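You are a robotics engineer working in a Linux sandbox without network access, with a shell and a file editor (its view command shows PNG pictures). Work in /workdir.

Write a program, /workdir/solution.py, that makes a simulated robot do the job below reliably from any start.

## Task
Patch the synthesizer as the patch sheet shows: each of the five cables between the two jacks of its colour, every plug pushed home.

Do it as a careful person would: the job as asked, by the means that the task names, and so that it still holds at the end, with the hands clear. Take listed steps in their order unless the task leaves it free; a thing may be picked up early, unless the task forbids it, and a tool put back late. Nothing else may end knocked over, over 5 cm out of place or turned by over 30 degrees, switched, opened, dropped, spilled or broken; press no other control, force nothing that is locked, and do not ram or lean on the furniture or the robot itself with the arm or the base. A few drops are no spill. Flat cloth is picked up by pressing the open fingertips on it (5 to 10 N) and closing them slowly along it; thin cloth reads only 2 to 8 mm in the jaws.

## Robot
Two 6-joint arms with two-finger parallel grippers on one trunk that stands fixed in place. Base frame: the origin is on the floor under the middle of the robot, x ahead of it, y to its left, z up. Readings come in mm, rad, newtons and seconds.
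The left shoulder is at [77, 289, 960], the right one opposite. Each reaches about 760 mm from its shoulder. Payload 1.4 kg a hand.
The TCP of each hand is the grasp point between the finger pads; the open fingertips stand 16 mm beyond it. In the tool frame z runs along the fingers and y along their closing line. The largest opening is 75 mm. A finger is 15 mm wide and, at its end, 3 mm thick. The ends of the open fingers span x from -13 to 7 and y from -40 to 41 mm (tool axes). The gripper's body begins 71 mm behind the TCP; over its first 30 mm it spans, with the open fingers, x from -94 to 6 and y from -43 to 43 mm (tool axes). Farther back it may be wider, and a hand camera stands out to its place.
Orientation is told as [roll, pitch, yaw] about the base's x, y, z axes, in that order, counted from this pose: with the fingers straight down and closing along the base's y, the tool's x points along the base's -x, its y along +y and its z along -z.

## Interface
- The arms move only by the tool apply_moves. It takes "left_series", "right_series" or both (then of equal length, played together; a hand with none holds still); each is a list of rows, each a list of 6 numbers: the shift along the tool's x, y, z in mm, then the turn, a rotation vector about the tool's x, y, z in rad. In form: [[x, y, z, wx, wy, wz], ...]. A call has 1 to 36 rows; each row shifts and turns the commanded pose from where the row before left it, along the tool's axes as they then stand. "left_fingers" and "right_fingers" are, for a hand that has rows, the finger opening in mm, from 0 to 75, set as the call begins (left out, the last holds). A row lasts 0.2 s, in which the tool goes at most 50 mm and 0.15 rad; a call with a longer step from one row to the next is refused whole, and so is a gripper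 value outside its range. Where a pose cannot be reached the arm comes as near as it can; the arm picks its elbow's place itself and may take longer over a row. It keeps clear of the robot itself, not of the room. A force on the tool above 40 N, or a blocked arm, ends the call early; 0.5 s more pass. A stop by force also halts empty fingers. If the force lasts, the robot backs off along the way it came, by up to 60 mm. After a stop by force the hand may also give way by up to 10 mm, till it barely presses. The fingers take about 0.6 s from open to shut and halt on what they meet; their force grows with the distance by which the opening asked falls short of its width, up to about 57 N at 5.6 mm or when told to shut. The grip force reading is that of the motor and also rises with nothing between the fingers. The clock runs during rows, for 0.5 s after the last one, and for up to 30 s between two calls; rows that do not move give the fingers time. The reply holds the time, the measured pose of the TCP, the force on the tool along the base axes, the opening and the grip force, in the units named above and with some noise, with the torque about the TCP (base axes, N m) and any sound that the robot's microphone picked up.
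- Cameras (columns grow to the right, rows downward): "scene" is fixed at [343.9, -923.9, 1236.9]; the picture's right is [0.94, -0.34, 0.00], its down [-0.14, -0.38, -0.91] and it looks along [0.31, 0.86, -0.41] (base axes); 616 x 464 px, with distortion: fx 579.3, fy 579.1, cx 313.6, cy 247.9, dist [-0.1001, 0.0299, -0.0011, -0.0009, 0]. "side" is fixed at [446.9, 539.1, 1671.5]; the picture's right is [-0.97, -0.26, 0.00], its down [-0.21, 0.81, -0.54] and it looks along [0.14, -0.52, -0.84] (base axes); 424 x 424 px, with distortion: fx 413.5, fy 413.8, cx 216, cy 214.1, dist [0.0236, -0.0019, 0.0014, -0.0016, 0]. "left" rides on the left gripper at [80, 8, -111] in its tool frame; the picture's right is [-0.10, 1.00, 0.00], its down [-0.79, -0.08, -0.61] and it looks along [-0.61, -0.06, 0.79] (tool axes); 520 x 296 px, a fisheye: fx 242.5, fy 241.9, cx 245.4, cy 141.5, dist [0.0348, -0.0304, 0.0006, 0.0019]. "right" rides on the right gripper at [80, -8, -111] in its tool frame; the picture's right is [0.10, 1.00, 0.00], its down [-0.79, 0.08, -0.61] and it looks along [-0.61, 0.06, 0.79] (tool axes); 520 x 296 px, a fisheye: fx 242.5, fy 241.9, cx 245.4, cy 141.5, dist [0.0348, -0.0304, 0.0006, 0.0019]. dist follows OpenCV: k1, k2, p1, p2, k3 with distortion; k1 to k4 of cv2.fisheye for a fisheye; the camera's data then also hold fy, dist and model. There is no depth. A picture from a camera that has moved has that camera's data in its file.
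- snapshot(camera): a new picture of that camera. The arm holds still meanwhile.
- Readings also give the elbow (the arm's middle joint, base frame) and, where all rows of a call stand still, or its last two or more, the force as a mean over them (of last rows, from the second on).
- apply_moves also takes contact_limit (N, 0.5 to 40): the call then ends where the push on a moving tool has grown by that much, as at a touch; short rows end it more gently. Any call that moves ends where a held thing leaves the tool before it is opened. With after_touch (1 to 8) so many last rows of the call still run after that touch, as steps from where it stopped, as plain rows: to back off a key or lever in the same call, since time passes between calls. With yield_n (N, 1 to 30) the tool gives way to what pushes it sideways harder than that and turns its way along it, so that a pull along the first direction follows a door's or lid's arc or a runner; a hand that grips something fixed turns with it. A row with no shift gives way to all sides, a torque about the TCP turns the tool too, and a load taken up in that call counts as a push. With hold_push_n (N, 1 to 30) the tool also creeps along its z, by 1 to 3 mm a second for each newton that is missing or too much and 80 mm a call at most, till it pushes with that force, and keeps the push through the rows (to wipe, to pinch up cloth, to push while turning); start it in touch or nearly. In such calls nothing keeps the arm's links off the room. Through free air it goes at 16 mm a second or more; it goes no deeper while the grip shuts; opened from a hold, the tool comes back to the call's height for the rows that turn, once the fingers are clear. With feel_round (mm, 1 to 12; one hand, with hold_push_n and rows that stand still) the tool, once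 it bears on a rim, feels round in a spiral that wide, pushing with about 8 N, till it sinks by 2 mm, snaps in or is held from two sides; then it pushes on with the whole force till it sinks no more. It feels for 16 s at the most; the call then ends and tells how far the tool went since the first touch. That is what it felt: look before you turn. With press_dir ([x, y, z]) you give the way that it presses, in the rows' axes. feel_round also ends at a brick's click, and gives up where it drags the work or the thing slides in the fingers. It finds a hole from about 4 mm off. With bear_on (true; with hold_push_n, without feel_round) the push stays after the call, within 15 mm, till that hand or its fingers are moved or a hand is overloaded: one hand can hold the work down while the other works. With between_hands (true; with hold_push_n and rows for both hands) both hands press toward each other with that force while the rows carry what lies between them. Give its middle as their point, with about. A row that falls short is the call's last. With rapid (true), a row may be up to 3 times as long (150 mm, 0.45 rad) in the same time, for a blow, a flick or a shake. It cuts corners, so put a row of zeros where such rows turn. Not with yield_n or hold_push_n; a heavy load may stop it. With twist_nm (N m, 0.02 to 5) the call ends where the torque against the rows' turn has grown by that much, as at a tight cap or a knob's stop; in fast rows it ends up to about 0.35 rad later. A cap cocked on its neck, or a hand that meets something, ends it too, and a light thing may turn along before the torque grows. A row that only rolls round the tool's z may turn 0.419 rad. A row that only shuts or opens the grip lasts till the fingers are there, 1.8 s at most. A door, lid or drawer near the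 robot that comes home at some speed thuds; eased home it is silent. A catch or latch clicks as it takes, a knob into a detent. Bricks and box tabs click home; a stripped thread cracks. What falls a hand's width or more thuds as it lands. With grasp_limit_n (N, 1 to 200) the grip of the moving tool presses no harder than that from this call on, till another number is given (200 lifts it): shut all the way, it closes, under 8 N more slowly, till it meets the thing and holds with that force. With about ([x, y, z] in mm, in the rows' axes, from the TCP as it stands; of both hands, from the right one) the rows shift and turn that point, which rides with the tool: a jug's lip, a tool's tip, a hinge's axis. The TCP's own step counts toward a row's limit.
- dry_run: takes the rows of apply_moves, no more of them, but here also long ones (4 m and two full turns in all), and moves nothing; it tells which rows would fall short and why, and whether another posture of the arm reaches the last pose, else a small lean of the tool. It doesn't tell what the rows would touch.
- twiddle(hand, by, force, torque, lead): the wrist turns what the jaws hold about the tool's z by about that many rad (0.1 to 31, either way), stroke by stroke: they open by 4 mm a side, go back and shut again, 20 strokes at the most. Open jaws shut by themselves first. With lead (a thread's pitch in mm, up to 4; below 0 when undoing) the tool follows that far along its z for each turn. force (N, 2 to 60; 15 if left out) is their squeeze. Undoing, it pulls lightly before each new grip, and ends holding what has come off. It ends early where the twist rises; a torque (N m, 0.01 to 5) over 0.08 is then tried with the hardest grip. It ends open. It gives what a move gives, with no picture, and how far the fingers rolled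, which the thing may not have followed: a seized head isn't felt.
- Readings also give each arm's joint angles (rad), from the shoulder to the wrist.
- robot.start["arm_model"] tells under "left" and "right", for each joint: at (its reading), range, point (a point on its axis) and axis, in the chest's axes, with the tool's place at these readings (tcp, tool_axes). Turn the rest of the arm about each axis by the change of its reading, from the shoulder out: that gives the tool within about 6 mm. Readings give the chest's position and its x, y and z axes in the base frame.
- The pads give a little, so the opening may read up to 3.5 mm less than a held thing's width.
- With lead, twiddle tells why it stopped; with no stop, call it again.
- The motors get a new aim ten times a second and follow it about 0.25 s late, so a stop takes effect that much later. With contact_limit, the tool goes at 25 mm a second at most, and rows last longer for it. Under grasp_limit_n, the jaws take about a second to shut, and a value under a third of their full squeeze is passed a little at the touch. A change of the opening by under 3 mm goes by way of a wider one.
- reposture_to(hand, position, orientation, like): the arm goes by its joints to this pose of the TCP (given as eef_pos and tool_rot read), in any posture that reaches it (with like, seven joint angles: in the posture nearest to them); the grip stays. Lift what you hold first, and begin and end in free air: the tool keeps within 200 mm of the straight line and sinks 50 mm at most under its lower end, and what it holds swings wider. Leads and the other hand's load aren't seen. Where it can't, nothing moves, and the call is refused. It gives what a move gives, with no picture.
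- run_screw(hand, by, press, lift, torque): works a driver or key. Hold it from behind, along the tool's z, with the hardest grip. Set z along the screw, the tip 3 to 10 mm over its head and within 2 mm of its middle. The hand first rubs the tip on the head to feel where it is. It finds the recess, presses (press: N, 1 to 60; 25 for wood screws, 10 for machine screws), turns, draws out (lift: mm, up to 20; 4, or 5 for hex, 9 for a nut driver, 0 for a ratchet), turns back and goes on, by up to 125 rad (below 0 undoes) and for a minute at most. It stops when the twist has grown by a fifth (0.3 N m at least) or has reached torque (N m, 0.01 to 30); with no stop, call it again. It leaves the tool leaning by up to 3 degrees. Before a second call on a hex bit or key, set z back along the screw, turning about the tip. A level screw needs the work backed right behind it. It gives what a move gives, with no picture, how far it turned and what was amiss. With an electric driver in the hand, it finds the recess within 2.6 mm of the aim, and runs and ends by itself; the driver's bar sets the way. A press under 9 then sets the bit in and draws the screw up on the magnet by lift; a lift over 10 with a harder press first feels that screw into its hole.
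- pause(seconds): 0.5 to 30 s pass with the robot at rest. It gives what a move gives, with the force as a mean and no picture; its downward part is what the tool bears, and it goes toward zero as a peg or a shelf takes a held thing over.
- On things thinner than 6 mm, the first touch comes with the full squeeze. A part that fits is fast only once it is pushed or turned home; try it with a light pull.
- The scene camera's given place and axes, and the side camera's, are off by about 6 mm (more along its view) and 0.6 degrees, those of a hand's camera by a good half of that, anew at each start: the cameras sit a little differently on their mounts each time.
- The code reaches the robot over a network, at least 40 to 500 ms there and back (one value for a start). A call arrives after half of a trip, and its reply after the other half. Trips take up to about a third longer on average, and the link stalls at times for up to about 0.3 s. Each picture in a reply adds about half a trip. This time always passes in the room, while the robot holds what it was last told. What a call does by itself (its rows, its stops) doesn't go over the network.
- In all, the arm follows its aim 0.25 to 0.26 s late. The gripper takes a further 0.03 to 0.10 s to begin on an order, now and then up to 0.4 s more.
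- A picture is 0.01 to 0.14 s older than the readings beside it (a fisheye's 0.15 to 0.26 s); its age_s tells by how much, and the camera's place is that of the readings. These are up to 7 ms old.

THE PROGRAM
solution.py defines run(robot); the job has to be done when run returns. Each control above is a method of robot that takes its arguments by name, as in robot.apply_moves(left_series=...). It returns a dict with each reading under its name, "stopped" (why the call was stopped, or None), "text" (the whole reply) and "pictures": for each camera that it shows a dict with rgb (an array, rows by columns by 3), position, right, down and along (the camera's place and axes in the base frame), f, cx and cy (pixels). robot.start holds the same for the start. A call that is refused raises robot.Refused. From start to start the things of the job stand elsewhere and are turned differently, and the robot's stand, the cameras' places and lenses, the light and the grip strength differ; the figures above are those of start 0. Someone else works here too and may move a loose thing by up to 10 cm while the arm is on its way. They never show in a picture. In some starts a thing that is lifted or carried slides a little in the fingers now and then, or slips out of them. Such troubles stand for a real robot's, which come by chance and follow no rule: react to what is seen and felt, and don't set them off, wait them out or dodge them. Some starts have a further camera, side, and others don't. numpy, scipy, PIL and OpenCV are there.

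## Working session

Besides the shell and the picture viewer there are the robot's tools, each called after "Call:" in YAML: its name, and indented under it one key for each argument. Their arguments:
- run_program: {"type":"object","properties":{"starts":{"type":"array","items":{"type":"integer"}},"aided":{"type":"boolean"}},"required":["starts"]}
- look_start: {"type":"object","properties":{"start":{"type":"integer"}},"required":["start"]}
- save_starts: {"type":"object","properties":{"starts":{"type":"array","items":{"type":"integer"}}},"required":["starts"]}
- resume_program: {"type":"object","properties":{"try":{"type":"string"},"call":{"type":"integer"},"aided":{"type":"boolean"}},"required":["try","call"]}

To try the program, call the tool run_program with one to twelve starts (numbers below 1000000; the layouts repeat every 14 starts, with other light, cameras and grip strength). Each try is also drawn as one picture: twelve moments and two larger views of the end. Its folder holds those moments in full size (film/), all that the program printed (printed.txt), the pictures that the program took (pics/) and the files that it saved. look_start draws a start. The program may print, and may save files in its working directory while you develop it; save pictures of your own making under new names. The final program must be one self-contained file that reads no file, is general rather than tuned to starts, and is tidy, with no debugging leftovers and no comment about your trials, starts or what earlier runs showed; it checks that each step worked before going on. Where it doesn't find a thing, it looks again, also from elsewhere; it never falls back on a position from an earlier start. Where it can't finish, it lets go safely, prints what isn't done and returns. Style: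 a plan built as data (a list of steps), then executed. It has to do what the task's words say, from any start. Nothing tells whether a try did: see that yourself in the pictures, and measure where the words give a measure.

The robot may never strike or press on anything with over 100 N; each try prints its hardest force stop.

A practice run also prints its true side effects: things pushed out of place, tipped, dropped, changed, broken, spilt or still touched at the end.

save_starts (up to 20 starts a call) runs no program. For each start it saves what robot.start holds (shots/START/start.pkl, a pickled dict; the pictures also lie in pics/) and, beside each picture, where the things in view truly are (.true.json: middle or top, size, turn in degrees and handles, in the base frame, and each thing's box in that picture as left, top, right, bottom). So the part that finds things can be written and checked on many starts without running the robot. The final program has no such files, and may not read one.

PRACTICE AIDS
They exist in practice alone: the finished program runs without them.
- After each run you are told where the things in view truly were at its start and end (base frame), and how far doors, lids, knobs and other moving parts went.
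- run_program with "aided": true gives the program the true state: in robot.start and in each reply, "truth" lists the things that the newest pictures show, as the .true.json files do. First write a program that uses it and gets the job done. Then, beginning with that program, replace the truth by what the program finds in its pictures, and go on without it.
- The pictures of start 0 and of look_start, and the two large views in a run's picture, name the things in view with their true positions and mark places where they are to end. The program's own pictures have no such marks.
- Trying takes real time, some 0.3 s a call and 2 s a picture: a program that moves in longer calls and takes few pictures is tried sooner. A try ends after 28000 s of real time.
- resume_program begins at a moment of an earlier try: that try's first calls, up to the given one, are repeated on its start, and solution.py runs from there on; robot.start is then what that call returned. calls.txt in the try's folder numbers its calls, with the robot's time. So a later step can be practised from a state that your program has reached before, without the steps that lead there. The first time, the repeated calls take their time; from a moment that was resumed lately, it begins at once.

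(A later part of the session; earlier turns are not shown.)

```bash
        """Look for a colour's loose plugs: where they were last seen, then all round."""
        spots, views = list(self.panel @ ZONES), []
        if self.lying[colour]:
            last = np.mean([plug.middle for plug in self.lying[colour]], 0)
            spots = [last] + sorted(spots, key=lambda spot: norm(spot - last))
        for spot in spots:
            for _ in range(2):
                self.look_at(spot, views)
            plugs = self.loose_plugs(views[-6:], colour)
            doubtful = [plug for plug in plugs if plug.evidence < 1.25]
            if doubtful:
                self.look_at(doubtful[0].middle, views)
                plugs = self.loose_plugs(views[-6:], colour)
            plugs = [plug for plug in plugs if plug.evidence > 1.1]
            check_lying(self, colour, plugs)  # DEV
            if plugs:
                self.lying[colour] = plugs
                return plugs
        raise Trouble(f"no loose {colour} plug is in sight")

    def in_the_way(self, plug):
        """Points on the other loose plugs."""
        return np.array([other.at(s) for plugs in self.lying.values() for other in plugs
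                         if norm(other.middle - plug.middle) > 10 for s in (PIN, MIDDLE, PIN + BODY)])

    # -- taking and laying down

    def refit(self, grasp, colour):
        """The grasp, corrected by a look from the hand that hovers over the plug."""
        before = grasp.plug
        view = self.picture(grasp.arm.hand)
        view.doubt = .3

        def prior(plug):
            return np.r_[(plug.middle - before.middle) / [3, 3, 1.5], (plug.back - before.back) / [.15, .15, .05]]

        windows = [Window(view, colour, self.panel, before.middle)]
        plug = fit_plug(windows, before, prior)
        evidence = plug_evidence(windows, plug)
        log(f"refit by {plug.middle - before.middle} turn {np.degrees(wrap(azimuth(plug.back) - azimuth(before.back))):.0f} evidence {evidence:.2f} {windows[0].agreement(plug)}")  # DEV
        if evidence < 0:
            raise Trouble("the plug is no longer where it was seen")
        refitted = grasp.again(plug)
        return refitted if evidence > .3 and self.can_take(grasp.arm, refitted.tool, grasp.opening, 0, 0) else grasp

    def set_down(self, grasp, force):
        """Bring the hand from its hover to a grasp, on to the ground if the fingertips are to touch it."""
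        arm = grasp.arm
        way = unit(grasp.hover().p - grasp.tool.p)
        near = self.raised(arm, grasp.tool.shifted(7 * way), 0, grasp.opening)
        arm.line(near, step=10, rest=2)
        error = near.p - arm.pose.p
        target = grasp.tool.shifted(.7 * (error - way * (error @ way)))
        if grasp.height < 1.5:
            target = arm.pressing(target.shifted(-2 * UP), [0, 0, 16], force)
        arm.line(target, step=4, rest=2)

    def take(self, grasp, colour):
        """Pick a plug up. Gives its pose in the tool frame."""
        arm = grasp.arm
        self.park(self.other(arm))
        self.travel(arm, grasp.hover(), fingers=grasp.opening)
        refitted = self.refit(grasp, colour)
        grasp = refitted if refitted.hover() else grasp
        self.set_down(grasp, 3)
        arm.grip(0)
        self.holder = arm
        arm.line(grasp.hover(), step=15, rest=2)
        check_hand(self, arm, colour, grasp.held)  # DEV
        if not 7 < arm.opening < 14:
            raise Trouble(f"the plug's body is not in the jaws (they read {arm.opening:.1f} mm)")
        return grasp.held

    def let_go(self, arm, opening, backoff):
        arm.grip(opening)
        self.holder = None
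        arm.line(backoff, step=12)

    def lay(self, grasp, held, seating, colour):
        """Lay the held plug down where it is easy to take; a cable with both ends loose comes along whole."""
        arm, others = grasp.arm, self.in_the_way(grasp.plug)
        anchor = next((self.panel @ jack_place(jack) for jack in self.seated if self.seated[jack] == colour), None)
        if anchor is None:
            others = np.array([plug.middle for c in COLOURS if c != colour for plug in self.lying[c]])
        lay = self.choose_stage(grasp, seating, anchor, others)
        if lay is None:
            raise Trouble("there is no good place to lay the plug down")
        if anchor is None:
            aside = np.cross(UP, lay.plug.back)
            aside *= np.sign(aside @ (lay.point - self.panel.p))
            for pose, height in ((grasp.tool, HANGING), (lay.tool.shifted(55 * aside), HANGING),
                                 (lay.tool.shifted(50 * aside + 120 * lay.plug.back), HANGING / 2)):
                self.travel(arm, self.raised(arm, pose, height, 12), load=held.p)
                film(self)  # DEV
        self.travel(arm, lay.hover(), load=held.p)
        self.set_down(lay, 1)
        self.let_go(arm, NARROW, lay.hover())
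        self.lying[colour] = [lay.plug]
        film(self)  # DEV

    # -- seating

    def watch(self, arm, spot, views):
        """A picture of a spot just over the panel from this arm, as much from the side as the others allow."""
        def worth(eyes, jacks):
            way = unit(eyes - spot)
            value = differs(eyes, spot, views) * np.minimum(jacks, 8) * (jacks > 3) * norm(way[:, :2]) ** 2
            if self.holder:
                value *= .3 + abs(way @ self.holder.pose.R[:, 1])
            return value / norm(eyes - spot)

        return self.view_from_best([arm], spot, worth)

    def measure_hold(self, arm, colour, held):
        """The held plug's pose in the tool frame, from the hand's own camera and two looks of the other."""
        tool, views = arm.pose, []
        expected = Plug(tool @ held @ [0, 0, MIDDLE], (tool @ held).R[:, 2])
        for _ in range(2):
            view = self.watch(self.other(arm), expected.at(PIN + 4), views)
            views += [view] if view else []
        own = self.picture(arm.hand)
        own.doubt = 2.

        def prior(plug):
            return np.r_[(plug.middle - expected.middle) @ tool.R / [8, 2.5, 8], (plug.back - expected.back) @ tool.R / [.12, .025, .12]]

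        windows, fits = [Window(view, colour, self.panel, expected.middle) for view in views + [own]], []
        for slid in (0, -8, 8):
            plug = fit_plug(windows, Plug(expected.at(MIDDLE + slid), expected.back), prior)
            fits.append((plug_evidence(windows, plug), plug))
        evidence, plug = max(fits, key=lambda fit: fit[0])
        axis = plug.back @ tool.R
        across = unit([0, 1, 0] - axis * axis[1])
        measured = Pose(tool.inv() @ plug.tip, np.array([np.cross(across, axis), across, axis]).T)
        log(f"hold {measured.p} was {held.p} lean {np.degrees(np.arctan2(-axis[0], -axis[2])):.1f} side {np.degrees(axis[1]):.1f} evidence {evidence:.2f} views {len(views)} sd {np.sqrt(np.diag(plug.spread))}")  # DEV
        check_hand(self, arm, colour, measured, False)  # DEV
        if evidence < .5:
            raise Trouble("the plug does not show in the hand")
        return measured

    def enter(self, arm, held, mouth):
        """Set the pin into the jack, trying round its middle. Gives the poses for each depth, or None."""
        tool = mouth @ held.inv()
        trim = arm.approach(tool.shifted(4 * UP), UP, .7) * [1, 1, 0]
        for shift in [np.zeros(3)] + [2.2 * mouth.R @ heading(turn) for turn in rad([180, 0, 90, -90])]:
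            def at(height, aim=tool.shifted(trim + shift)):
                return aim.shifted(height * UP)

            lead_in = [at(h) for h in (6, 10, 7, 4)] if shift.any() else []
            arm.play(lead_in + [at(2), at(0)] + [arm.pressing(at(-h), held.p, h / 2.5) for h in (2, 4, 6)], rest=3)
            tip = arm.pose @ held.p - mouth.p
            log("enter", shift, "tip", tip)  # DEV
            if tip[2] < -3.5:
                return arm.pose @ held
        arm.line(tool.shifted(14 * UP), step=6)
        return None

    def push_home(self, arm, held, entered, mouth):
        """Push straight down, harder and harder, till the plug snaps in."""
        def at(height):
            return Pose([*entered.p[:2], mouth.p[2] + height], mouth.R) @ held.inv()

        arm.heard = ""
        for force in range(5, 24, 3):
            depth = max((arm.pose @ held.p - mouth.p)[2] - 1.5, HOME - 3)
            arm.line(arm.pressing(at(depth), held.p, force), rest=3)
            log("push", force, "tip", arm.pose @ held.p - mouth.p, arm.force, arm.heard)  # DEV
            if "snap" in arm.heard or (force > 10 and depth > -7):
                break
        arm.line(at(max((arm.pose @ held.p - mouth.p)[2], HOME)), rest=2)
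        return "snap" in arm.heard

    def withdraw(self, arm):
        """Let go of a plug that stands in a jack."""
        self.let_go(arm, NARROW, self.raised(arm, arm.pose @ Pose([0, 0, -22]), 6, NARROW))
        arm.line(self.raised(arm, arm.pose @ Pose([0, 0, -15]), 55, NARROW), step=20)

    def gap_at(self, views, jack, colour):
        """How far the plug in a jack stands from home (None if there is none), and the evidence."""
        place, fits = self.panel @ jack_place(jack), []

        def prior(plug):
            return np.r_[(plug.tip - place)[:2] / .4, (plug.tip[2] - place[2] - HOME) / 8, plug.back[:2] / .05]

        windows = [Window(view, colour, self.panel, place + 18 * UP) for view in views]
        for gap in (0, 6):
            plug = fit_plug(windows, Plug(place + (HOME + MIDDLE + gap) * UP, UP), prior)
            fits.append((plug_evidence(windows, plug), plug.tip[2] - place[2] - HOME))
        evidence, gap = max(fits)
        log(f"gap {jack} {gap:.1f} evidence {evidence:.2f} of {len(views)}")  # DEV
        check_seat(self, jack, colour)  # DEV
        return gap, evidence

    def inspect(self, arm, jack, colour, views):
        """How far the plug in a jack stands from home; None if there is none."""
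        for _ in range(3):
            if views:
                gap, evidence = self.gap_at(views, jack, colour)
                if evidence > .5:
                    return gap
            view = self.watch(arm, self.panel @ jack_place(jack) + 8 * UP, views)
            views = views + [view] if view else views
        return None

    def insert(self, arm, colour, held, jack):
        """Carry the held plug to its jack and push it in. Tells whether it snapped."""
        entered = None
        for attempt in range(3):
            seat = self.seat_for(arm, held, jack)
            if seat is None:
                raise Trouble("the plug sits too badly in the hand to reach its jack")
            if attempt == 0:
                log("mouth turn", np.degrees(azimuth(seat.mouth.R[:, 0] @ self.panel.R)), seat.cost)  # DEV
                self.travel(arm, seat.mouth.shifted(40 * UP) @ held.inv(), load=held.p)
            arm.line(seat.mouth.shifted(16 * UP) @ held.inv(), step=8, rest=3)
            if not 7 < arm.opening < 14:
                raise Trouble("the plug has slipped")
            before, held = held, self.measure_hold(arm, colour, held)
            if norm(held.minus(before)[3:]) < .2:
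                entered = self.enter(arm, held, seat.mouth)
            if entered:
                snapped = self.push_home(arm, held, entered, seat.mouth)
                self.withdraw(arm)
                return snapped
        raise Trouble("the pin does not find the jack")

    def push_again(self, jack, gap):
        """Take hold of a plug that stands in its jack, and push it home. Tells whether it snapped."""
        colour = self.seated.pop(jack)
        seating = self.seating_costs(jack)
        self.seated[jack] = colour
        if not seating:
            raise Trouble("no hand gets at the plug")
        hand, lean = min(seating, key=seating.get)
        arm, held = self.arms[hand], in_hand(rad(lean))
        del self.seated[jack]
        mouth = self.seat_for(arm, held, jack).mouth
        self.seated[jack] = colour
        entered = mouth.shifted((HOME + gap) * UP)
        tool = entered @ held.inv()
        self.park(self.other(arm))
        self.travel(arm, self.raised(arm, tool @ Pose([0, 0, -30]), 40, NARROW), fingers=NARROW + 2)
        arm.approach(tool, -tool.R[:, 2], 1.5)
        arm.grip(0)
        self.holder = arm
        snapped = arm.opening > 7 and self.push_home(arm, held, arm.pose @ held, mouth)
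        self.withdraw(arm)
        return arm, snapped

    def fetch(self, colour, jack):
        """Get a plug of this colour into a hand so that it can go into the jack. Gives the arm and the hold."""
        seating, place = self.seating_costs(jack), self.panel @ jack_place(jack)
        for _ in range(4):
            grasps = [self.choose_grasp(plug, seating, self.in_the_way(plug)) for plug in self.locate(colour)]
            grasp = min(filter(None, grasps), key=lambda g: g.cost + norm(g.point - place) / 25, default=None)
            if grasp is None:
                raise Trouble(f"no hand gets at the {colour} plug")
            held = self.take(grasp, colour)
            if grasp.direct:
                self.lying[colour] = [plug for plug in self.lying[colour] if plug is not grasp.plug] or [grasp.plug]
                return grasp.arm, held
            self.lay(grasp, held, seating, colour)
        raise Trouble("the plug cannot be brought into a good grasp")

    def plug_in(self, colour, jack):
        """One try at getting a plug of this colour home in this jack."""
        if jack not in self.seated:
            arm, held = self.fetch(colour, jack)
            snapped = self.insert(arm, colour, held, jack)
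            self.seated[jack] = colour
        else:
            arm, snapped = self.arms["left"], False
        for _ in range(3):
            watcher = self.other(arm)
            gap = self.inspect(watcher, jack, colour, [self.look(watcher)])
            if gap is None and not snapped:
                del self.seated[jack]
                raise Trouble("the plug does not stand in its jack")
            if gap is None or gap < (3 if snapped else 1.5):
                self.pushed.add(jack)
                if list(self.seated.values()).count(colour) == 2:
                    self.lying[colour] = []
                return
            arm, snapped = self.push_again(jack, gap)
        raise Trouble("the plug does not go home")

    def free_hands(self):
        """Put down whatever a hand holds, and take both hands out of the way."""
        arm = self.holder
        if arm:
            try:
                arm.line(arm.pose, rest=1)
                self.let_go(arm, WIDE, self.raised(arm, arm.pose @ Pose([0, 0, -20]), 20, WIDE))
            except Trouble:
                self.holder = None
        for arm in 2 * list(self.arms.values()):
            try:
                self.park(arm)
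            except Trouble:
                continue
EOF
cat > dev/truth.py <<'EOF'

def truths(name):
    return [t for t in _TRUTH.get('last') or [] if t['name']==name]
def true_panel(b):
    t=truths('desk synthesizer')
    if t: _TRUTH['panel']=(np.array(t[0]['centre'])+[0,0,18.5],t[0]['yaw']+90)
    if 'panel' not in _TRUTH: return None
    return Pose(_TRUTH['panel'][0],rot([0,0,rad(_TRUTH['panel'][1])]))@Pose([-2,0,0])
def true_plugs_now(b,colour):
    P=true_panel(b)
    if P is None: return []
    F=b.panel@P.inv();out=[]
    for t in truths(colour+' patch plug'):
        a,k=rad(t['yaw']+90),rad(t['tilt']);back=F.R@(heading(a)*np.sin(k)+UP*np.cos(k))
        out.append((Plug(F@np.array(t['centre'],float)+2*back,back),t))
    return out
def show(b,p):
    return f"{b.panel.inv()@p.middle} head {np.degrees(azimuth(p.back@b.panel.R)):.0f} rise {np.degrees(np.arcsin(p.back[2])):.0f}"
def check_lying(b,colour,plugs):
    log('LYING',colour,[show(b,p)+f' ev {p.evidence:.1f}' for p in plugs],'TRUE',[show(b,p) for p,t in true_plugs_now(b,colour)])
def check_hand(b,arm,colour,held,snap=True):
    if not _TRUTH.get('last'): return
    if snap: b.picture(arm.hand)
    for p,t in true_plugs_now(b,colour):
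        if norm(p.middle-arm.pose.p)<35:
            a=p.back@arm.pose.R;log('   INHAND tip',arm.pose.inv()@p.tip,'model',held.p,'lean',round(np.degrees(np.arctan2(-a[0],-a[2])),1),'ERR',p.tip-arm.pose@held.p)
def check_seat(b,jack,colour):
    for p,t in true_plugs_now(b,colour):
        if norm(p.tip-b.panel@jack_place(jack))<20: log('   TRUE gap',t['centre'][2]-806,'tilt',t['tilt'])
def film(b):
    if _TRUTH.get('last'): b.picture(b.fixed[0])
class _P(pickle.Pickler):
    def persistent_id(s,o):
        if isinstance(o,Spy): return 'robot'
        if isinstance(o,type) and globals().get(o.__name__) is o and o.__name__ in ('Patcher','Arm','Pose','View','Face','Plug','Step','Grasp'): return o.__name__
class _U(pickle.Unpickler):
    def persistent_load(s,n): return s.robot if n=='robot' else globals()[n]
def checkpoint(b,plan,index):
    n=b.robot.n;log('CHECKPOINT',n,index)
    _P(open(f'ck_{n}.pkl','wb')).dump((b,[(s.text,s.action.__name__,s.arguments) for s in plan],index,dict(_TRUTH)))
def restore(robot,path):
    u=_U(open(path,'rb'));u.robot=robot;b,plan,index,t=u.load();_TRUTH.update(t)
    robot.n=int(path.split('_')[-1][:-4])
    return b,[Step(t,getattr(b,a),g) for t,a,g in plan],index
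EOF
cat > src/z_run.py <<'EOF'


# ---------------------------------------------------------------- the plan

Step = namedtuple("Step", "text action arguments")


def prepare(bench):
    """Find the synthesizer, calibrate both arms on it, read the sheet and see where the cables lie."""
    bench.find_panel()
    for arm in bench.arms.values():
        bench.calibrate(arm)
    bench.settle_frames()
    views = bench.survey()
    for view in [bench.picture(name) for name in bench.fixed] + views:
        patch = read_drawing(view)
        if patch:
            return patch
    raise Trouble("the patch sheet cannot be read")


def make_plan(bench, patch):
    """The cables beside the synthesizer, the inner ones first; one that lies behind it once there is room."""
    def place(colour):
        return np.mean([bench.panel.inv() @ plug.middle for plug in bench.lying[colour]] or [np.zeros(3)], 0)

    behind = [colour for colour in patch if abs(place(colour)[1]) < CASE[1, 1]]
    side = -1 if sum(place(colour)[1] for colour in behind) <= 0 else 1
    beside = sorted((colour for colour in patch if colour not in behind), key=lambda colour: abs(place(colour)[1]))
    near = [colour for colour in beside if side * place(colour)[1] > 0]
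    plan = []
    for colour in near + behind + [colour for colour in beside if colour not in near]:
        outward = side if colour in near + behind else -side
        for jack in sorted(patch[colour], key=lambda j: -outward * jack_place(j)[1] - 2.5 * PITCH * (j[0] == "OUT")):
            plan.append(Step(f"a {colour} plug into {jack[0]} jack {jack[1] + 1}", bench.plug_in, (colour, jack)))
    return plan


def carry_out(bench, plan, first=0):
    for index, step in list(enumerate(plan))[first:]:
        checkpoint(bench, plan, index)  # DEV
        for _ in range(2):
            log("=========", step.text)  # DEV
            try:
                step.action(*step.arguments)
                break
            except Trouble as trouble:
                log("TROUBLE", trouble)  # DEV
                print(f"{step.text}: {trouble}")
                bench.free_hands()


def run(robot):
    bench = Patcher(robot)
    try:
        plan = make_plan(bench, prepare(bench))
        carry_out(bench, plan)
    except Trouble as trouble:
        print(trouble)
    bench.free_hands()
EOF
cat > dev/build.py <<'EOF'
import glob,sys,re
src=''.join(open(f).read() for f in sorted(glob.glob('/workdir/src/[a-z]_*.py')))
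if sys.argv[1]=='final':
    src=''.join(l for l in src.splitlines(True) if not l.rstrip().endswith('# DEV'))
else:
    src+=open('/workdir/dev/devhooks.py').read()+open('/workdir/dev/truth.py').read()
    if sys.argv[1].endswith('.py'): src+=open(sys.argv[1]).read()
    elif sys.argv[1]=='resume':
        path=glob.glob(f'/workdir/runs/{sys.argv[2]}*/ck_{sys.argv[3]}.pkl')[0];n=int(sys.argv[4]) if len(sys.argv)>4 else 99
        src+=f'\ndef run(robot):\n    b,plan,i=restore(robot,{path!r})\n    _STOP[0]=i+{n}\n    try: carry_out(b,plan,i)\n    except Done: pass\n    b.free_hands()\n'
    src+='\n_run=run\ndef run(robot):\n    t0=time.process_time()\n    try: _run(Spy(robot))\n    except Exception:\n        import traceback;log(traceback.format_exc());raise\n    finally: log("cpu",time.process_time()-t0)\n'
compile(src,'solution','exec')
open('/workdir/solution.py','w').write(src)
EOF
python3 - <<'EOF'
p='/workdir/dev/truth.py';s=open(p).read()
s=s.replace("def restore(","    if index>=_STOP[0]: raise Done()\nclass Done(Exception): pass\n_STOP=[99]\ndef restore(")
open(p,'w').write(s)
EOF
cd dev; cat > t14.py <<'EOF'
from mock import *
import lib
lib.log=lambda *a:print('     ',*a)
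PL={'green':[(-53,-218),(-53,-262)],'blue':[(-53,-313),(-53,-357)],'purple':[(165,-78),(209,-78)],'yellow':[(-53,218),(-53,262)],'red':[(-53,313),(-53,357)]}
ORDER=[('green',('OUT',4)),('green',('IN',3)),('blue',('OUT',3)),('blue',('IN',4)),('purple',('IN',5)),('purple',('OUT',2)),('yellow',('OUT',0)),('yellow',('IN',0)),('red',('OUT',1)),('red',('IN',2))]
for st in map(int,sys.argv[1:]):
    m=Mock(st);b=Patcher(m);b.panel=m.panel.shifted(1.5*UP);P=b.panel
    print('start',st,P.p,round(np.degrees(azimuth(P.R[:,0]))))
    for k,(c,j) in enumerate(ORDER):
        t=time.time();s=b.seating_costs(j);print('  ',c,j,{h:{l:round(float(v),1) for (hh,l),v in s.items() if hh==h} for h in HANDS})
        pl=Plug(P@[*PL[c][k%2],6-PANEL_HEIGHT],P.R@([0,1,0] if c=='purple' else [1,0,0]))
        g=b.choose_grasp(pl,s)
        if g and not g.direct: b.choose_stage(g,s,None,np.zeros((0,3)))
        print('      time',round(time.time()-t,1));b.seated[j]=c
EOF
python3 t14.py 2 10 8 12
```

```text
start 2 [523.  -50.  795.5] 0
   green ('OUT', 4) {'left': {45: 1.9, 50: 1.7, 55: 1.6, 60: 1.5, 65: 1.7, 70: 1.9, 75: 2.3}, 'right': {45: 1.7, 50: 1.5, 55: 1.4, 60: 1.2, 65: 1.4, 70: 1.6, 75: 2.0}}
      grasp right lean 75 roll 0 skew -12 bite 6.0 direct True cost 3.3 room 8.5 open 28.0
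      time 0.4
   green ('IN', 3) {'left': {45: 1.9, 50: 1.7, 55: 1.6, 60: 1.5, 65: 1.7, 70: 1.9, 75: 2.3}, 'right': {45: 1.8, 50: 1.6, 55: 1.5, 60: 1.3, 65: 1.5, 70: 1.7, 75: 2.1}}
      grasp right lean 75 roll 0 skew 0 bite 6.0 direct True cost 2.1 room 33.1 open 28.0
      time 0.3
   blue ('OUT', 3) {'left': {45: 1.8, 50: 1.8, 55: 1.7, 60: 1.8, 65: 2.3, 70: 2.6, 75: 2.9}, 'right': {45: 1.7, 50: 1.6, 55: 1.6, 60: 1.7, 65: 2.2, 70: 2.5, 75: 2.7}}
      grasp right lean 75 roll 0 skew 0 bite 6.0 direct True cost 2.7 room 33.1 open 28.0
      time 0.3
   blue ('IN', 4) {'left': {45: 1.9, 50: 1.8, 55: 1.6, 60: 1.5, 65: 1.7, 70: 1.9, 75: 2.3}, 'right': {45: 1.7, 50: 1.6, 55: 1.4, 60: 1.3, 65: 1.5, 70: 1.7, 75: 2.0}}
      grasp right lean 75 roll -5 skew 0 bite 5.2 direct True cost 2.7 room 30.8 open 28.0
      time 0.3
   purple ('IN', 5) {'left': {45: 2.0, 50: 1.8, 55: 1.6, 60: 1.5, 65: 1.7, 70: 2.0, 75: 2.3}, 'right': {45: 1.6, 50: 1.5, 55: 1.3, 60: 1.2, 65: 1.4, 70: 1.6, 75: 2.0}}
      grasp right lean 140 roll -5 skew -24 bite 5.2 direct False cost 12.9 room 7.7 open 28.0
      stage cost 4.1 at [ -45.  -290.   -45.5] heading 0
      time 1.3
   purple ('OUT', 2) {'left': {45: 1.8, 50: 1.7, 55: 1.6, 60: 1.4, 65: 1.6, 70: 1.8, 75: 2.2}, 'right': {45: 1.8, 50: 1.6, 55: 1.5, 60: 1.4, 65: 1.7, 70: 1.9, 75: 2.1}}
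      grasp right lean 120 roll -35 skew 0 bite 1.0 direct False cost 14.1 room 17.9 open 28.0
      stage cost 4.4 at [ -45.  -290.   -45.5] heading 0
      time 0.9
   yellow ('OUT', 0) {'left': {45: 1.7, 50: 1.6, 55: 1.4, 60: 1.3, 65: 1.5, 70: 1.7, 75: 2.1}, 'right': {45: 1.8, 50: 1.7, 55: 1.6, 60: 1.4, 65: 1.6, 70: 1.8, 75: 2.2}}
      grasp left lean 75 roll 0 skew 12 bite 6.0 direct True cost 3.4 room 8.5 open 28.0
      time 0.4
   yellow ('IN', 0) {'left': {45: 1.8, 50: 1.6, 55: 1.5, 60: 1.3, 65: 1.5, 70: 1.7, 75: 2.1}, 'right': {45: 1.9, 50: 1.7, 55: 1.6, 60: 1.5, 65: 1.7, 70: 1.9, 75: 2.3}}
      grasp left lean 75 roll 0 skew 0 bite 6.0 direct True cost 2.2 room 33.1 open 28.0
      time 0.3
   red ('OUT', 1) {'left': {45: 1.8, 50: 1.6, 55: 1.5, 60: 1.4, 65: 1.7, 70: 1.9, 75: 2.1}, 'right': {45: 1.8, 50: 1.7, 55: 1.6, 60: 1.4, 65: 1.6, 70: 1.8, 75: 2.2}}
      grasp left lean 75 roll 0 skew 0 bite 6.0 direct True cost 2.2 room 33.1 open 28.0
      time 0.3
   red ('IN', 2) {'left': {45: 1.8, 50: 1.7, 55: 1.6, 60: 1.4, 65: 1.6, 70: 1.9, 75: 2.2}, 'right': {45: 1.8, 50: 1.7, 55: 1.5, 60: 1.4, 65: 1.6, 70: 1.8, 75: 2.2}}
      grasp left lean 75 roll 0 skew 0 bite 6.0 direct True cost 2.3 room 33.1 open 28.0
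      time 0.3
start 10 [526.   55.9 795.5] 3
   green ('OUT', 4) {'left': {45: 1.8, 50: 1.7, 55: 1.5, 60: 1.4, 65: 1.6, 70: 1.8, 75: 2.2}, 'right': {45: 1.7, 50: 1.6, 55: 1.5, 60: 1.3, 65: 1.5, 70: 1.7, 75: 2.1}}
      grasp right lean 75 roll 5 skew -24 bite 5.2 direct True cost 4.5 room 16.9 open 28.0
      time 0.4
   green ('IN', 3) {'left': {45: 1.8, 50: 1.7, 55: 1.5, 60: 1.4, 65: 1.6, 70: 1.8, 75: 2.2}, 'right': {45: 1.8, 50: 1.7, 55: 1.5, 60: 1.4, 65: 1.6, 70: 1.8, 75: 2.2}}
      grasp right lean 75 roll 10 skew -12 bite 4.5 direct True cost 4.3 room 28.1 open 28.0
      time 0.4
   blue ('OUT', 3) {'left': {45: 1.8, 50: 1.7, 55: 1.6, 60: 1.8, 65: 2.3, 70: 2.6, 75: 2.8}, 'right': {45: 1.8, 50: 1.7, 55: 1.6, 60: 1.8, 65: 2.2, 70: 2.6, 75: 2.8}}
      grasp right lean 75 roll -5 skew 24 bite 5.2 direct True cost 5.0 room 30.8 open 28.0
      time 0.4
   blue ('IN', 4) {'left': {45: 1.8, 50: 1.7, 55: 1.6, 60: 1.5, 65: 1.7, 70: 1.9, 75: 2.3}, 'right': {45: 1.8, 50: 1.6, 55: 1.5, 60: 1.4, 65: 1.6, 70: 1.8, 75: 2.1}}
      grasp right lean 75 roll -5 skew 24 bite 5.2 direct True cost 4.4 room 30.8 open 28.0
      time 0.4
   purple ('IN', 5) {'left': {45: 1.9, 50: 1.7, 55: 1.6, 60: 1.5, 65: 1.7, 70: 1.9, 75: 2.3}, 'right': {45: 1.7, 50: 1.6, 55: 1.4, 60: 1.3, 65: 1.5, 70: 1.7, 75: 2.1}}
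      time 1.0
   purple ('OUT', 2) {'left': {45: 1.7, 50: 1.6, 55: 1.5, 60: 1.4, 65: 1.6, 70: 1.8, 75: 2.1}, 'right': {45: 1.8, 50: 1.7, 55: 1.6, 60: 1.5, 65: 1.7, 70: 2.0, 75: 2.2}}
      time 1.0
   yellow ('OUT', 0) {'left': {45: 1.7, 50: 1.5, 55: 1.3, 60: 1.2, 65: 1.4, 70: 1.6, 75: 2.0}, 'right': {45: 2.1, 50: 1.8, 55: 1.7, 60: 1.5, 65: 1.7, 70: 1.9, 75: 2.3}}
      grasp left lean 70 roll -5 skew 12 bite 5.2 direct True cost 3.2 room 14.3 open 28.0
      time 0.3
   yellow ('IN', 0) {'left': {45: 1.7, 50: 1.5, 55: 1.4, 60: 1.2, 65: 1.4, 70: 1.6, 75: 2.0}, 'right': {45: 2.0, 50: 1.8, 55: 1.6, 60: 1.5, 65: 1.7, 70: 1.9, 75: 2.3}}
      grasp left lean 75 roll 0 skew 0 bite 6.0 direct True cost 2.0 room 33.1 open 28.0
      time 0.3
   red ('OUT', 1) {'left': {45: 1.7, 50: 1.6, 55: 1.5, 60: 1.4, 65: 1.6, 70: 1.8, 75: 2.0}, 'right': {45: 1.9, 50: 1.7, 55: 1.6, 60: 1.5, 65: 1.7, 70: 1.9, 75: 2.2}}
      grasp left lean 75 roll 0 skew 0 bite 6.0 direct True cost 2.1 room 33.1 open 28.0
      time 0.3
   red ('IN', 2) {'left': {45: 1.8, 50: 1.6, 55: 1.5, 60: 1.4, 65: 1.6, 70: 1.8, 75: 2.2}, 'right': {45: 1.8, 50: 1.7, 55: 1.6, 60: 1.4, 65: 1.6, 70: 1.9, 75: 2.2}}
      grasp left lean 75 roll 0 skew 0 bite 6.0 direct True cost 2.2 room 33.1 open 28.0
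      time 0.3
start 8 [463.6 100.4 795.5] -44
   green ('OUT', 4) {'left': {45: 1.6, 50: 1.4, 55: 1.2, 60: 1.1, 65: 1.3, 70: 1.4, 75: 2.1}, 'right': {45: 2.1, 50: 2.0, 55: 1.9, 60: 1.8, 65: 2.2, 70: 2.4, 75: 2.8}}
      grasp left lean 70 roll 0 skew -12 bite 6.0 direct True cost 2.7 room 9.4 open 28.0
      time 0.3
   green ('IN', 3) {'left': {45: 1.6, 50: 1.5, 55: 1.3, 60: 1.2, 65: 1.4, 70: 1.6, 75: 2.2}, 'right': {45: 2.4, 50: 2.3, 55: 2.2, 60: 2.1, 65: 2.3, 70: 2.5, 75: 2.9}}
      grasp left lean 70 roll 0 skew 0 bite 6.0 direct True cost 1.6 room 27.3 open 28.0
      time 0.2
   blue ('OUT', 3) {'left': {45: 1.6, 50: 1.5, 55: 1.4, 60: 1.6, 65: 2.0, 70: 2.3, 75: 2.5}, 'right': {45: 2.4, 50: 2.3, 55: 2.4, 60: 3.1, 65: 4.0, 70: 4.0, 75: 4.2}}
      grasp left lean 75 roll 0 skew 0 bite 6.0 direct True cost 2.5 room 33.1 open 28.0
      time 0.2
   blue ('IN', 4) {'left': {45: 1.6, 50: 1.4, 55: 1.2, 60: 1.1, 65: 1.3, 70: 1.5, 75: 2.4}, 'right': {45: 2.3, 50: 2.2, 55: 2.0, 60: 1.9, 65: 2.2, 70: 2.5, 75: 2.9}}
      grasp left lean 65 roll -5 skew 24 bite 5.2 direct True cost 3.6 room 16.9 open 28.0
      time 0.4
   purple ('IN', 5) {'left': {45: 1.5, 50: 1.3, 55: 1.1, 60: 1.0, 65: 1.2, 70: 1.3, 75: 2.8}, 'right': {45: 2.1, 50: 2.0, 55: 1.9, 60: 1.9, 65: 2.2, 70: 2.5, 75: 2.9}}
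      grasp right lean 100 roll 0 skew 0 bite 6.0 direct False cost 9.4 room 40.3 open 28.0
      stage cost 4.6 at [ -45.  -250.   -45.5] heading -15
      time 0.8
   purple ('OUT', 2) {'left': {45: 1.7, 50: 1.5, 55: 1.4, 60: 1.3, 65: 1.6, 70: 1.8, 75: 2.0}, 'right': {45: 2.6, 50: 2.4, 55: 2.3, 60: 2.3, 65: 2.6, 70: 3.0, 75: 3.3}}
      grasp right lean 110 roll 0 skew 0 bite 6.0 direct False cost 9.8 room 12.0 open 28.0
      stage cost 5.3 at [ -25.  -250.   -45.5] heading -15
      time 0.9
   yellow ('OUT', 0) {'left': {45: 1.8, 50: 1.6, 55: 1.5, 60: 1.4, 65: 1.6, 70: 1.8, 75: 2.2}, 'right': {70: 2.8, 75: 3.1}}
      grasp left lean 130 roll 0 skew 0 bite 6.0 direct False cost 10.0 room 14.6 open 28.0
      stage cost 5.9 at [ -45.  -270.   -45.5] heading -30
      time 1.4
   yellow ('IN', 0) {'left': {45: 1.8, 50: 1.7, 55: 1.5, 60: 1.4, 65: 1.6, 70: 1.8, 75: 2.2}, 'right': {55: 2.8, 60: 2.4, 65: 2.6, 70: 2.8, 75: 3.1}}
      grasp left lean 110 roll 0 skew 0 bite 6.0 direct False cost 9.5 room 43.6 open 28.0
      stage cost 6.1 at [ -45.  -250.   -45.5] heading -15
      time 1.1
   red ('OUT', 1) {'left': {45: 1.7, 50: 1.6, 55: 1.5, 60: 1.3, 65: 1.5, 70: 1.7, 75: 2.1}, 'right': {45: 2.9, 50: 2.7, 55: 3.1, 60: 2.3, 65: 2.5, 70: 2.7, 75: 3.0}}
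      grasp left lean 120 roll 0 skew 0 bite 6.0 direct False cost 9.7 room 40.7 open 28.0
      stage cost 6.3 at [ -45.  -270.   -45.5] heading -30
      time 1.5
   red ('IN', 2) {'left': {45: 1.7, 50: 1.6, 55: 1.4, 60: 1.3, 65: 1.5, 70: 1.7, 75: 2.1}, 'right': {45: 2.7, 50: 2.5, 55: 2.4, 60: 2.2, 65: 2.4, 70: 2.6, 75: 3.0}}
      grasp left lean 140 roll 0 skew 0 bite 6.0 direct False cost 10.4 room 10.4 open 28.0
      stage cost 6.7 at [ -45.  -250.   -45.5] heading -30
      time 1.9
start 12 [466.6 -94.4 795.5] 45
   green ('OUT', 4) {'left': {45: 2.8, 50: 2.6, 55: 2.4, 60: 2.2, 65: 2.4, 70: 2.6, 75: 3.0}, 'right': {45: 1.7, 50: 1.6, 55: 1.4, 60: 1.3, 65: 1.5, 70: 1.7, 75: 2.1}}
      grasp right lean 130 roll 0 skew 0 bite 6.0 direct False cost 10.0 room 14.6 open 28.0
      stage cost 5.8 at [-45.  270.  -45.5] heading 30
      time 1.4
   green ('IN', 3) {'left': {45: 2.7, 50: 2.5, 55: 2.4, 60: 2.2, 65: 2.4, 70: 2.6, 75: 3.0}, 'right': {45: 1.7, 50: 1.6, 55: 1.4, 60: 1.3, 65: 1.5, 70: 1.7, 75: 2.1}}
      grasp right lean 110 roll 0 skew 0 bite 6.0 direct False cost 9.5 room 43.6 open 28.0
      stage cost 5.9 at [-45.  250.  -45.5] heading 15
      time 1.0
   blue ('OUT', 3) {'left': {45: 2.6, 50: 2.5, 55: 2.6, 60: 3.0, 65: 4.0, 70: 4.0, 75: 4.1}, 'right': {45: 1.7, 50: 1.6, 55: 1.5, 60: 1.6, 65: 2.1, 70: 2.4, 75: 2.6}}
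      grasp right lean 130 roll 0 skew 0 bite 6.0 direct False cost 9.9 room 35.1 open 28.0
      stage cost 6.8 at [-45.  270.  -45.5] heading 30
      time 1.5
   blue ('IN', 4) {'left': {45: 2.9, 50: 2.7, 55: 2.8, 60: 4.0, 65: 2.5, 70: 2.8, 75: 3.1}, 'right': {45: 1.8, 50: 1.6, 55: 1.5, 60: 1.3, 65: 1.6, 70: 1.8, 75: 2.1}}
      grasp right lean 140 roll 0 skew 0 bite 6.0 direct False cost 10.4 room 10.4 open 28.0
      stage cost 6.7 at [-45.  250.  -45.5] heading 30
      time 1.7
   purple ('IN', 5) {'left': {55: 2.8, 60: 4.0, 65: 4.7, 70: 5.2, 75: 5.5}, 'right': {45: 1.8, 50: 1.7, 55: 1.5, 60: 1.4, 65: 1.6, 70: 1.8, 75: 2.2}}
      grasp right lean 70 roll -15 skew 12 bite 3.8 direct True cost 6.2 room 2.7 open 28.0
      time 0.3
   purple ('OUT', 2) {'left': {45: 2.4, 50: 2.3, 55: 2.0, 60: 1.9, 65: 2.2, 70: 2.4, 75: 2.9}, 'right': {45: 1.6, 50: 1.5, 55: 1.3, 60: 1.2, 65: 1.4, 70: 1.6, 75: 1.9}}
      grasp left lean -40 roll 0 skew 0 bite 6.0 direct False cost 10.1 room 10.4 open 28.0
      stage cost 4.7 at [-45.  290.  -45.5] heading -0
      time 0.9
   yellow ('OUT', 0) {'left': {45: 2.0, 50: 1.9, 55: 1.9, 60: 1.8, 65: 2.0, 70: 2.4, 75: 2.8}, 'right': {45: 1.5, 50: 1.3, 55: 1.2, 60: 1.0, 65: 1.2, 70: 1.3, 75: 2.0}}
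      grasp right lean 70 roll 0 skew 12 bite 6.0 direct True cost 2.6 room 9.4 open 28.0
      time 0.3
   yellow ('IN', 0) {'left': {45: 2.1, 50: 2.0, 55: 1.9, 60: 1.9, 65: 2.2, 70: 2.5, 75: 2.9}, 'right': {45: 1.5, 50: 1.3, 55: 1.2, 60: 1.0, 65: 1.2, 70: 1.3, 75: 2.5}}
      grasp right lean 70 roll 0 skew 0 bite 6.0 direct True cost 1.4 room 27.3 open 28.0
      time 0.3
   red ('OUT', 1) {'left': {45: 2.1, 50: 2.1, 55: 2.0, 60: 2.0, 65: 2.6, 70: 3.0, 75: 3.3}, 'right': {45: 1.6, 50: 1.4, 55: 1.3, 60: 1.2, 65: 1.4, 70: 1.6, 75: 1.8}}
      grasp right lean 75 roll 0 skew 0 bite 6.0 direct True cost 1.8 room 33.1 open 28.0
      time 0.3
   red ('IN', 2) {'left': {45: 2.4, 50: 2.3, 55: 2.2, 60: 2.1, 65: 2.3, 70: 2.5, 75: 2.9}, 'right': {45: 1.6, 50: 1.5, 55: 1.3, 60: 1.2, 65: 1.4, 70: 1.6, 75: 2.2}}
      grasp right lean 65 roll 5 skew -24 bite 5.2 direct True cost 3.8 room 16.9 open 28.0
      time 0.4
```

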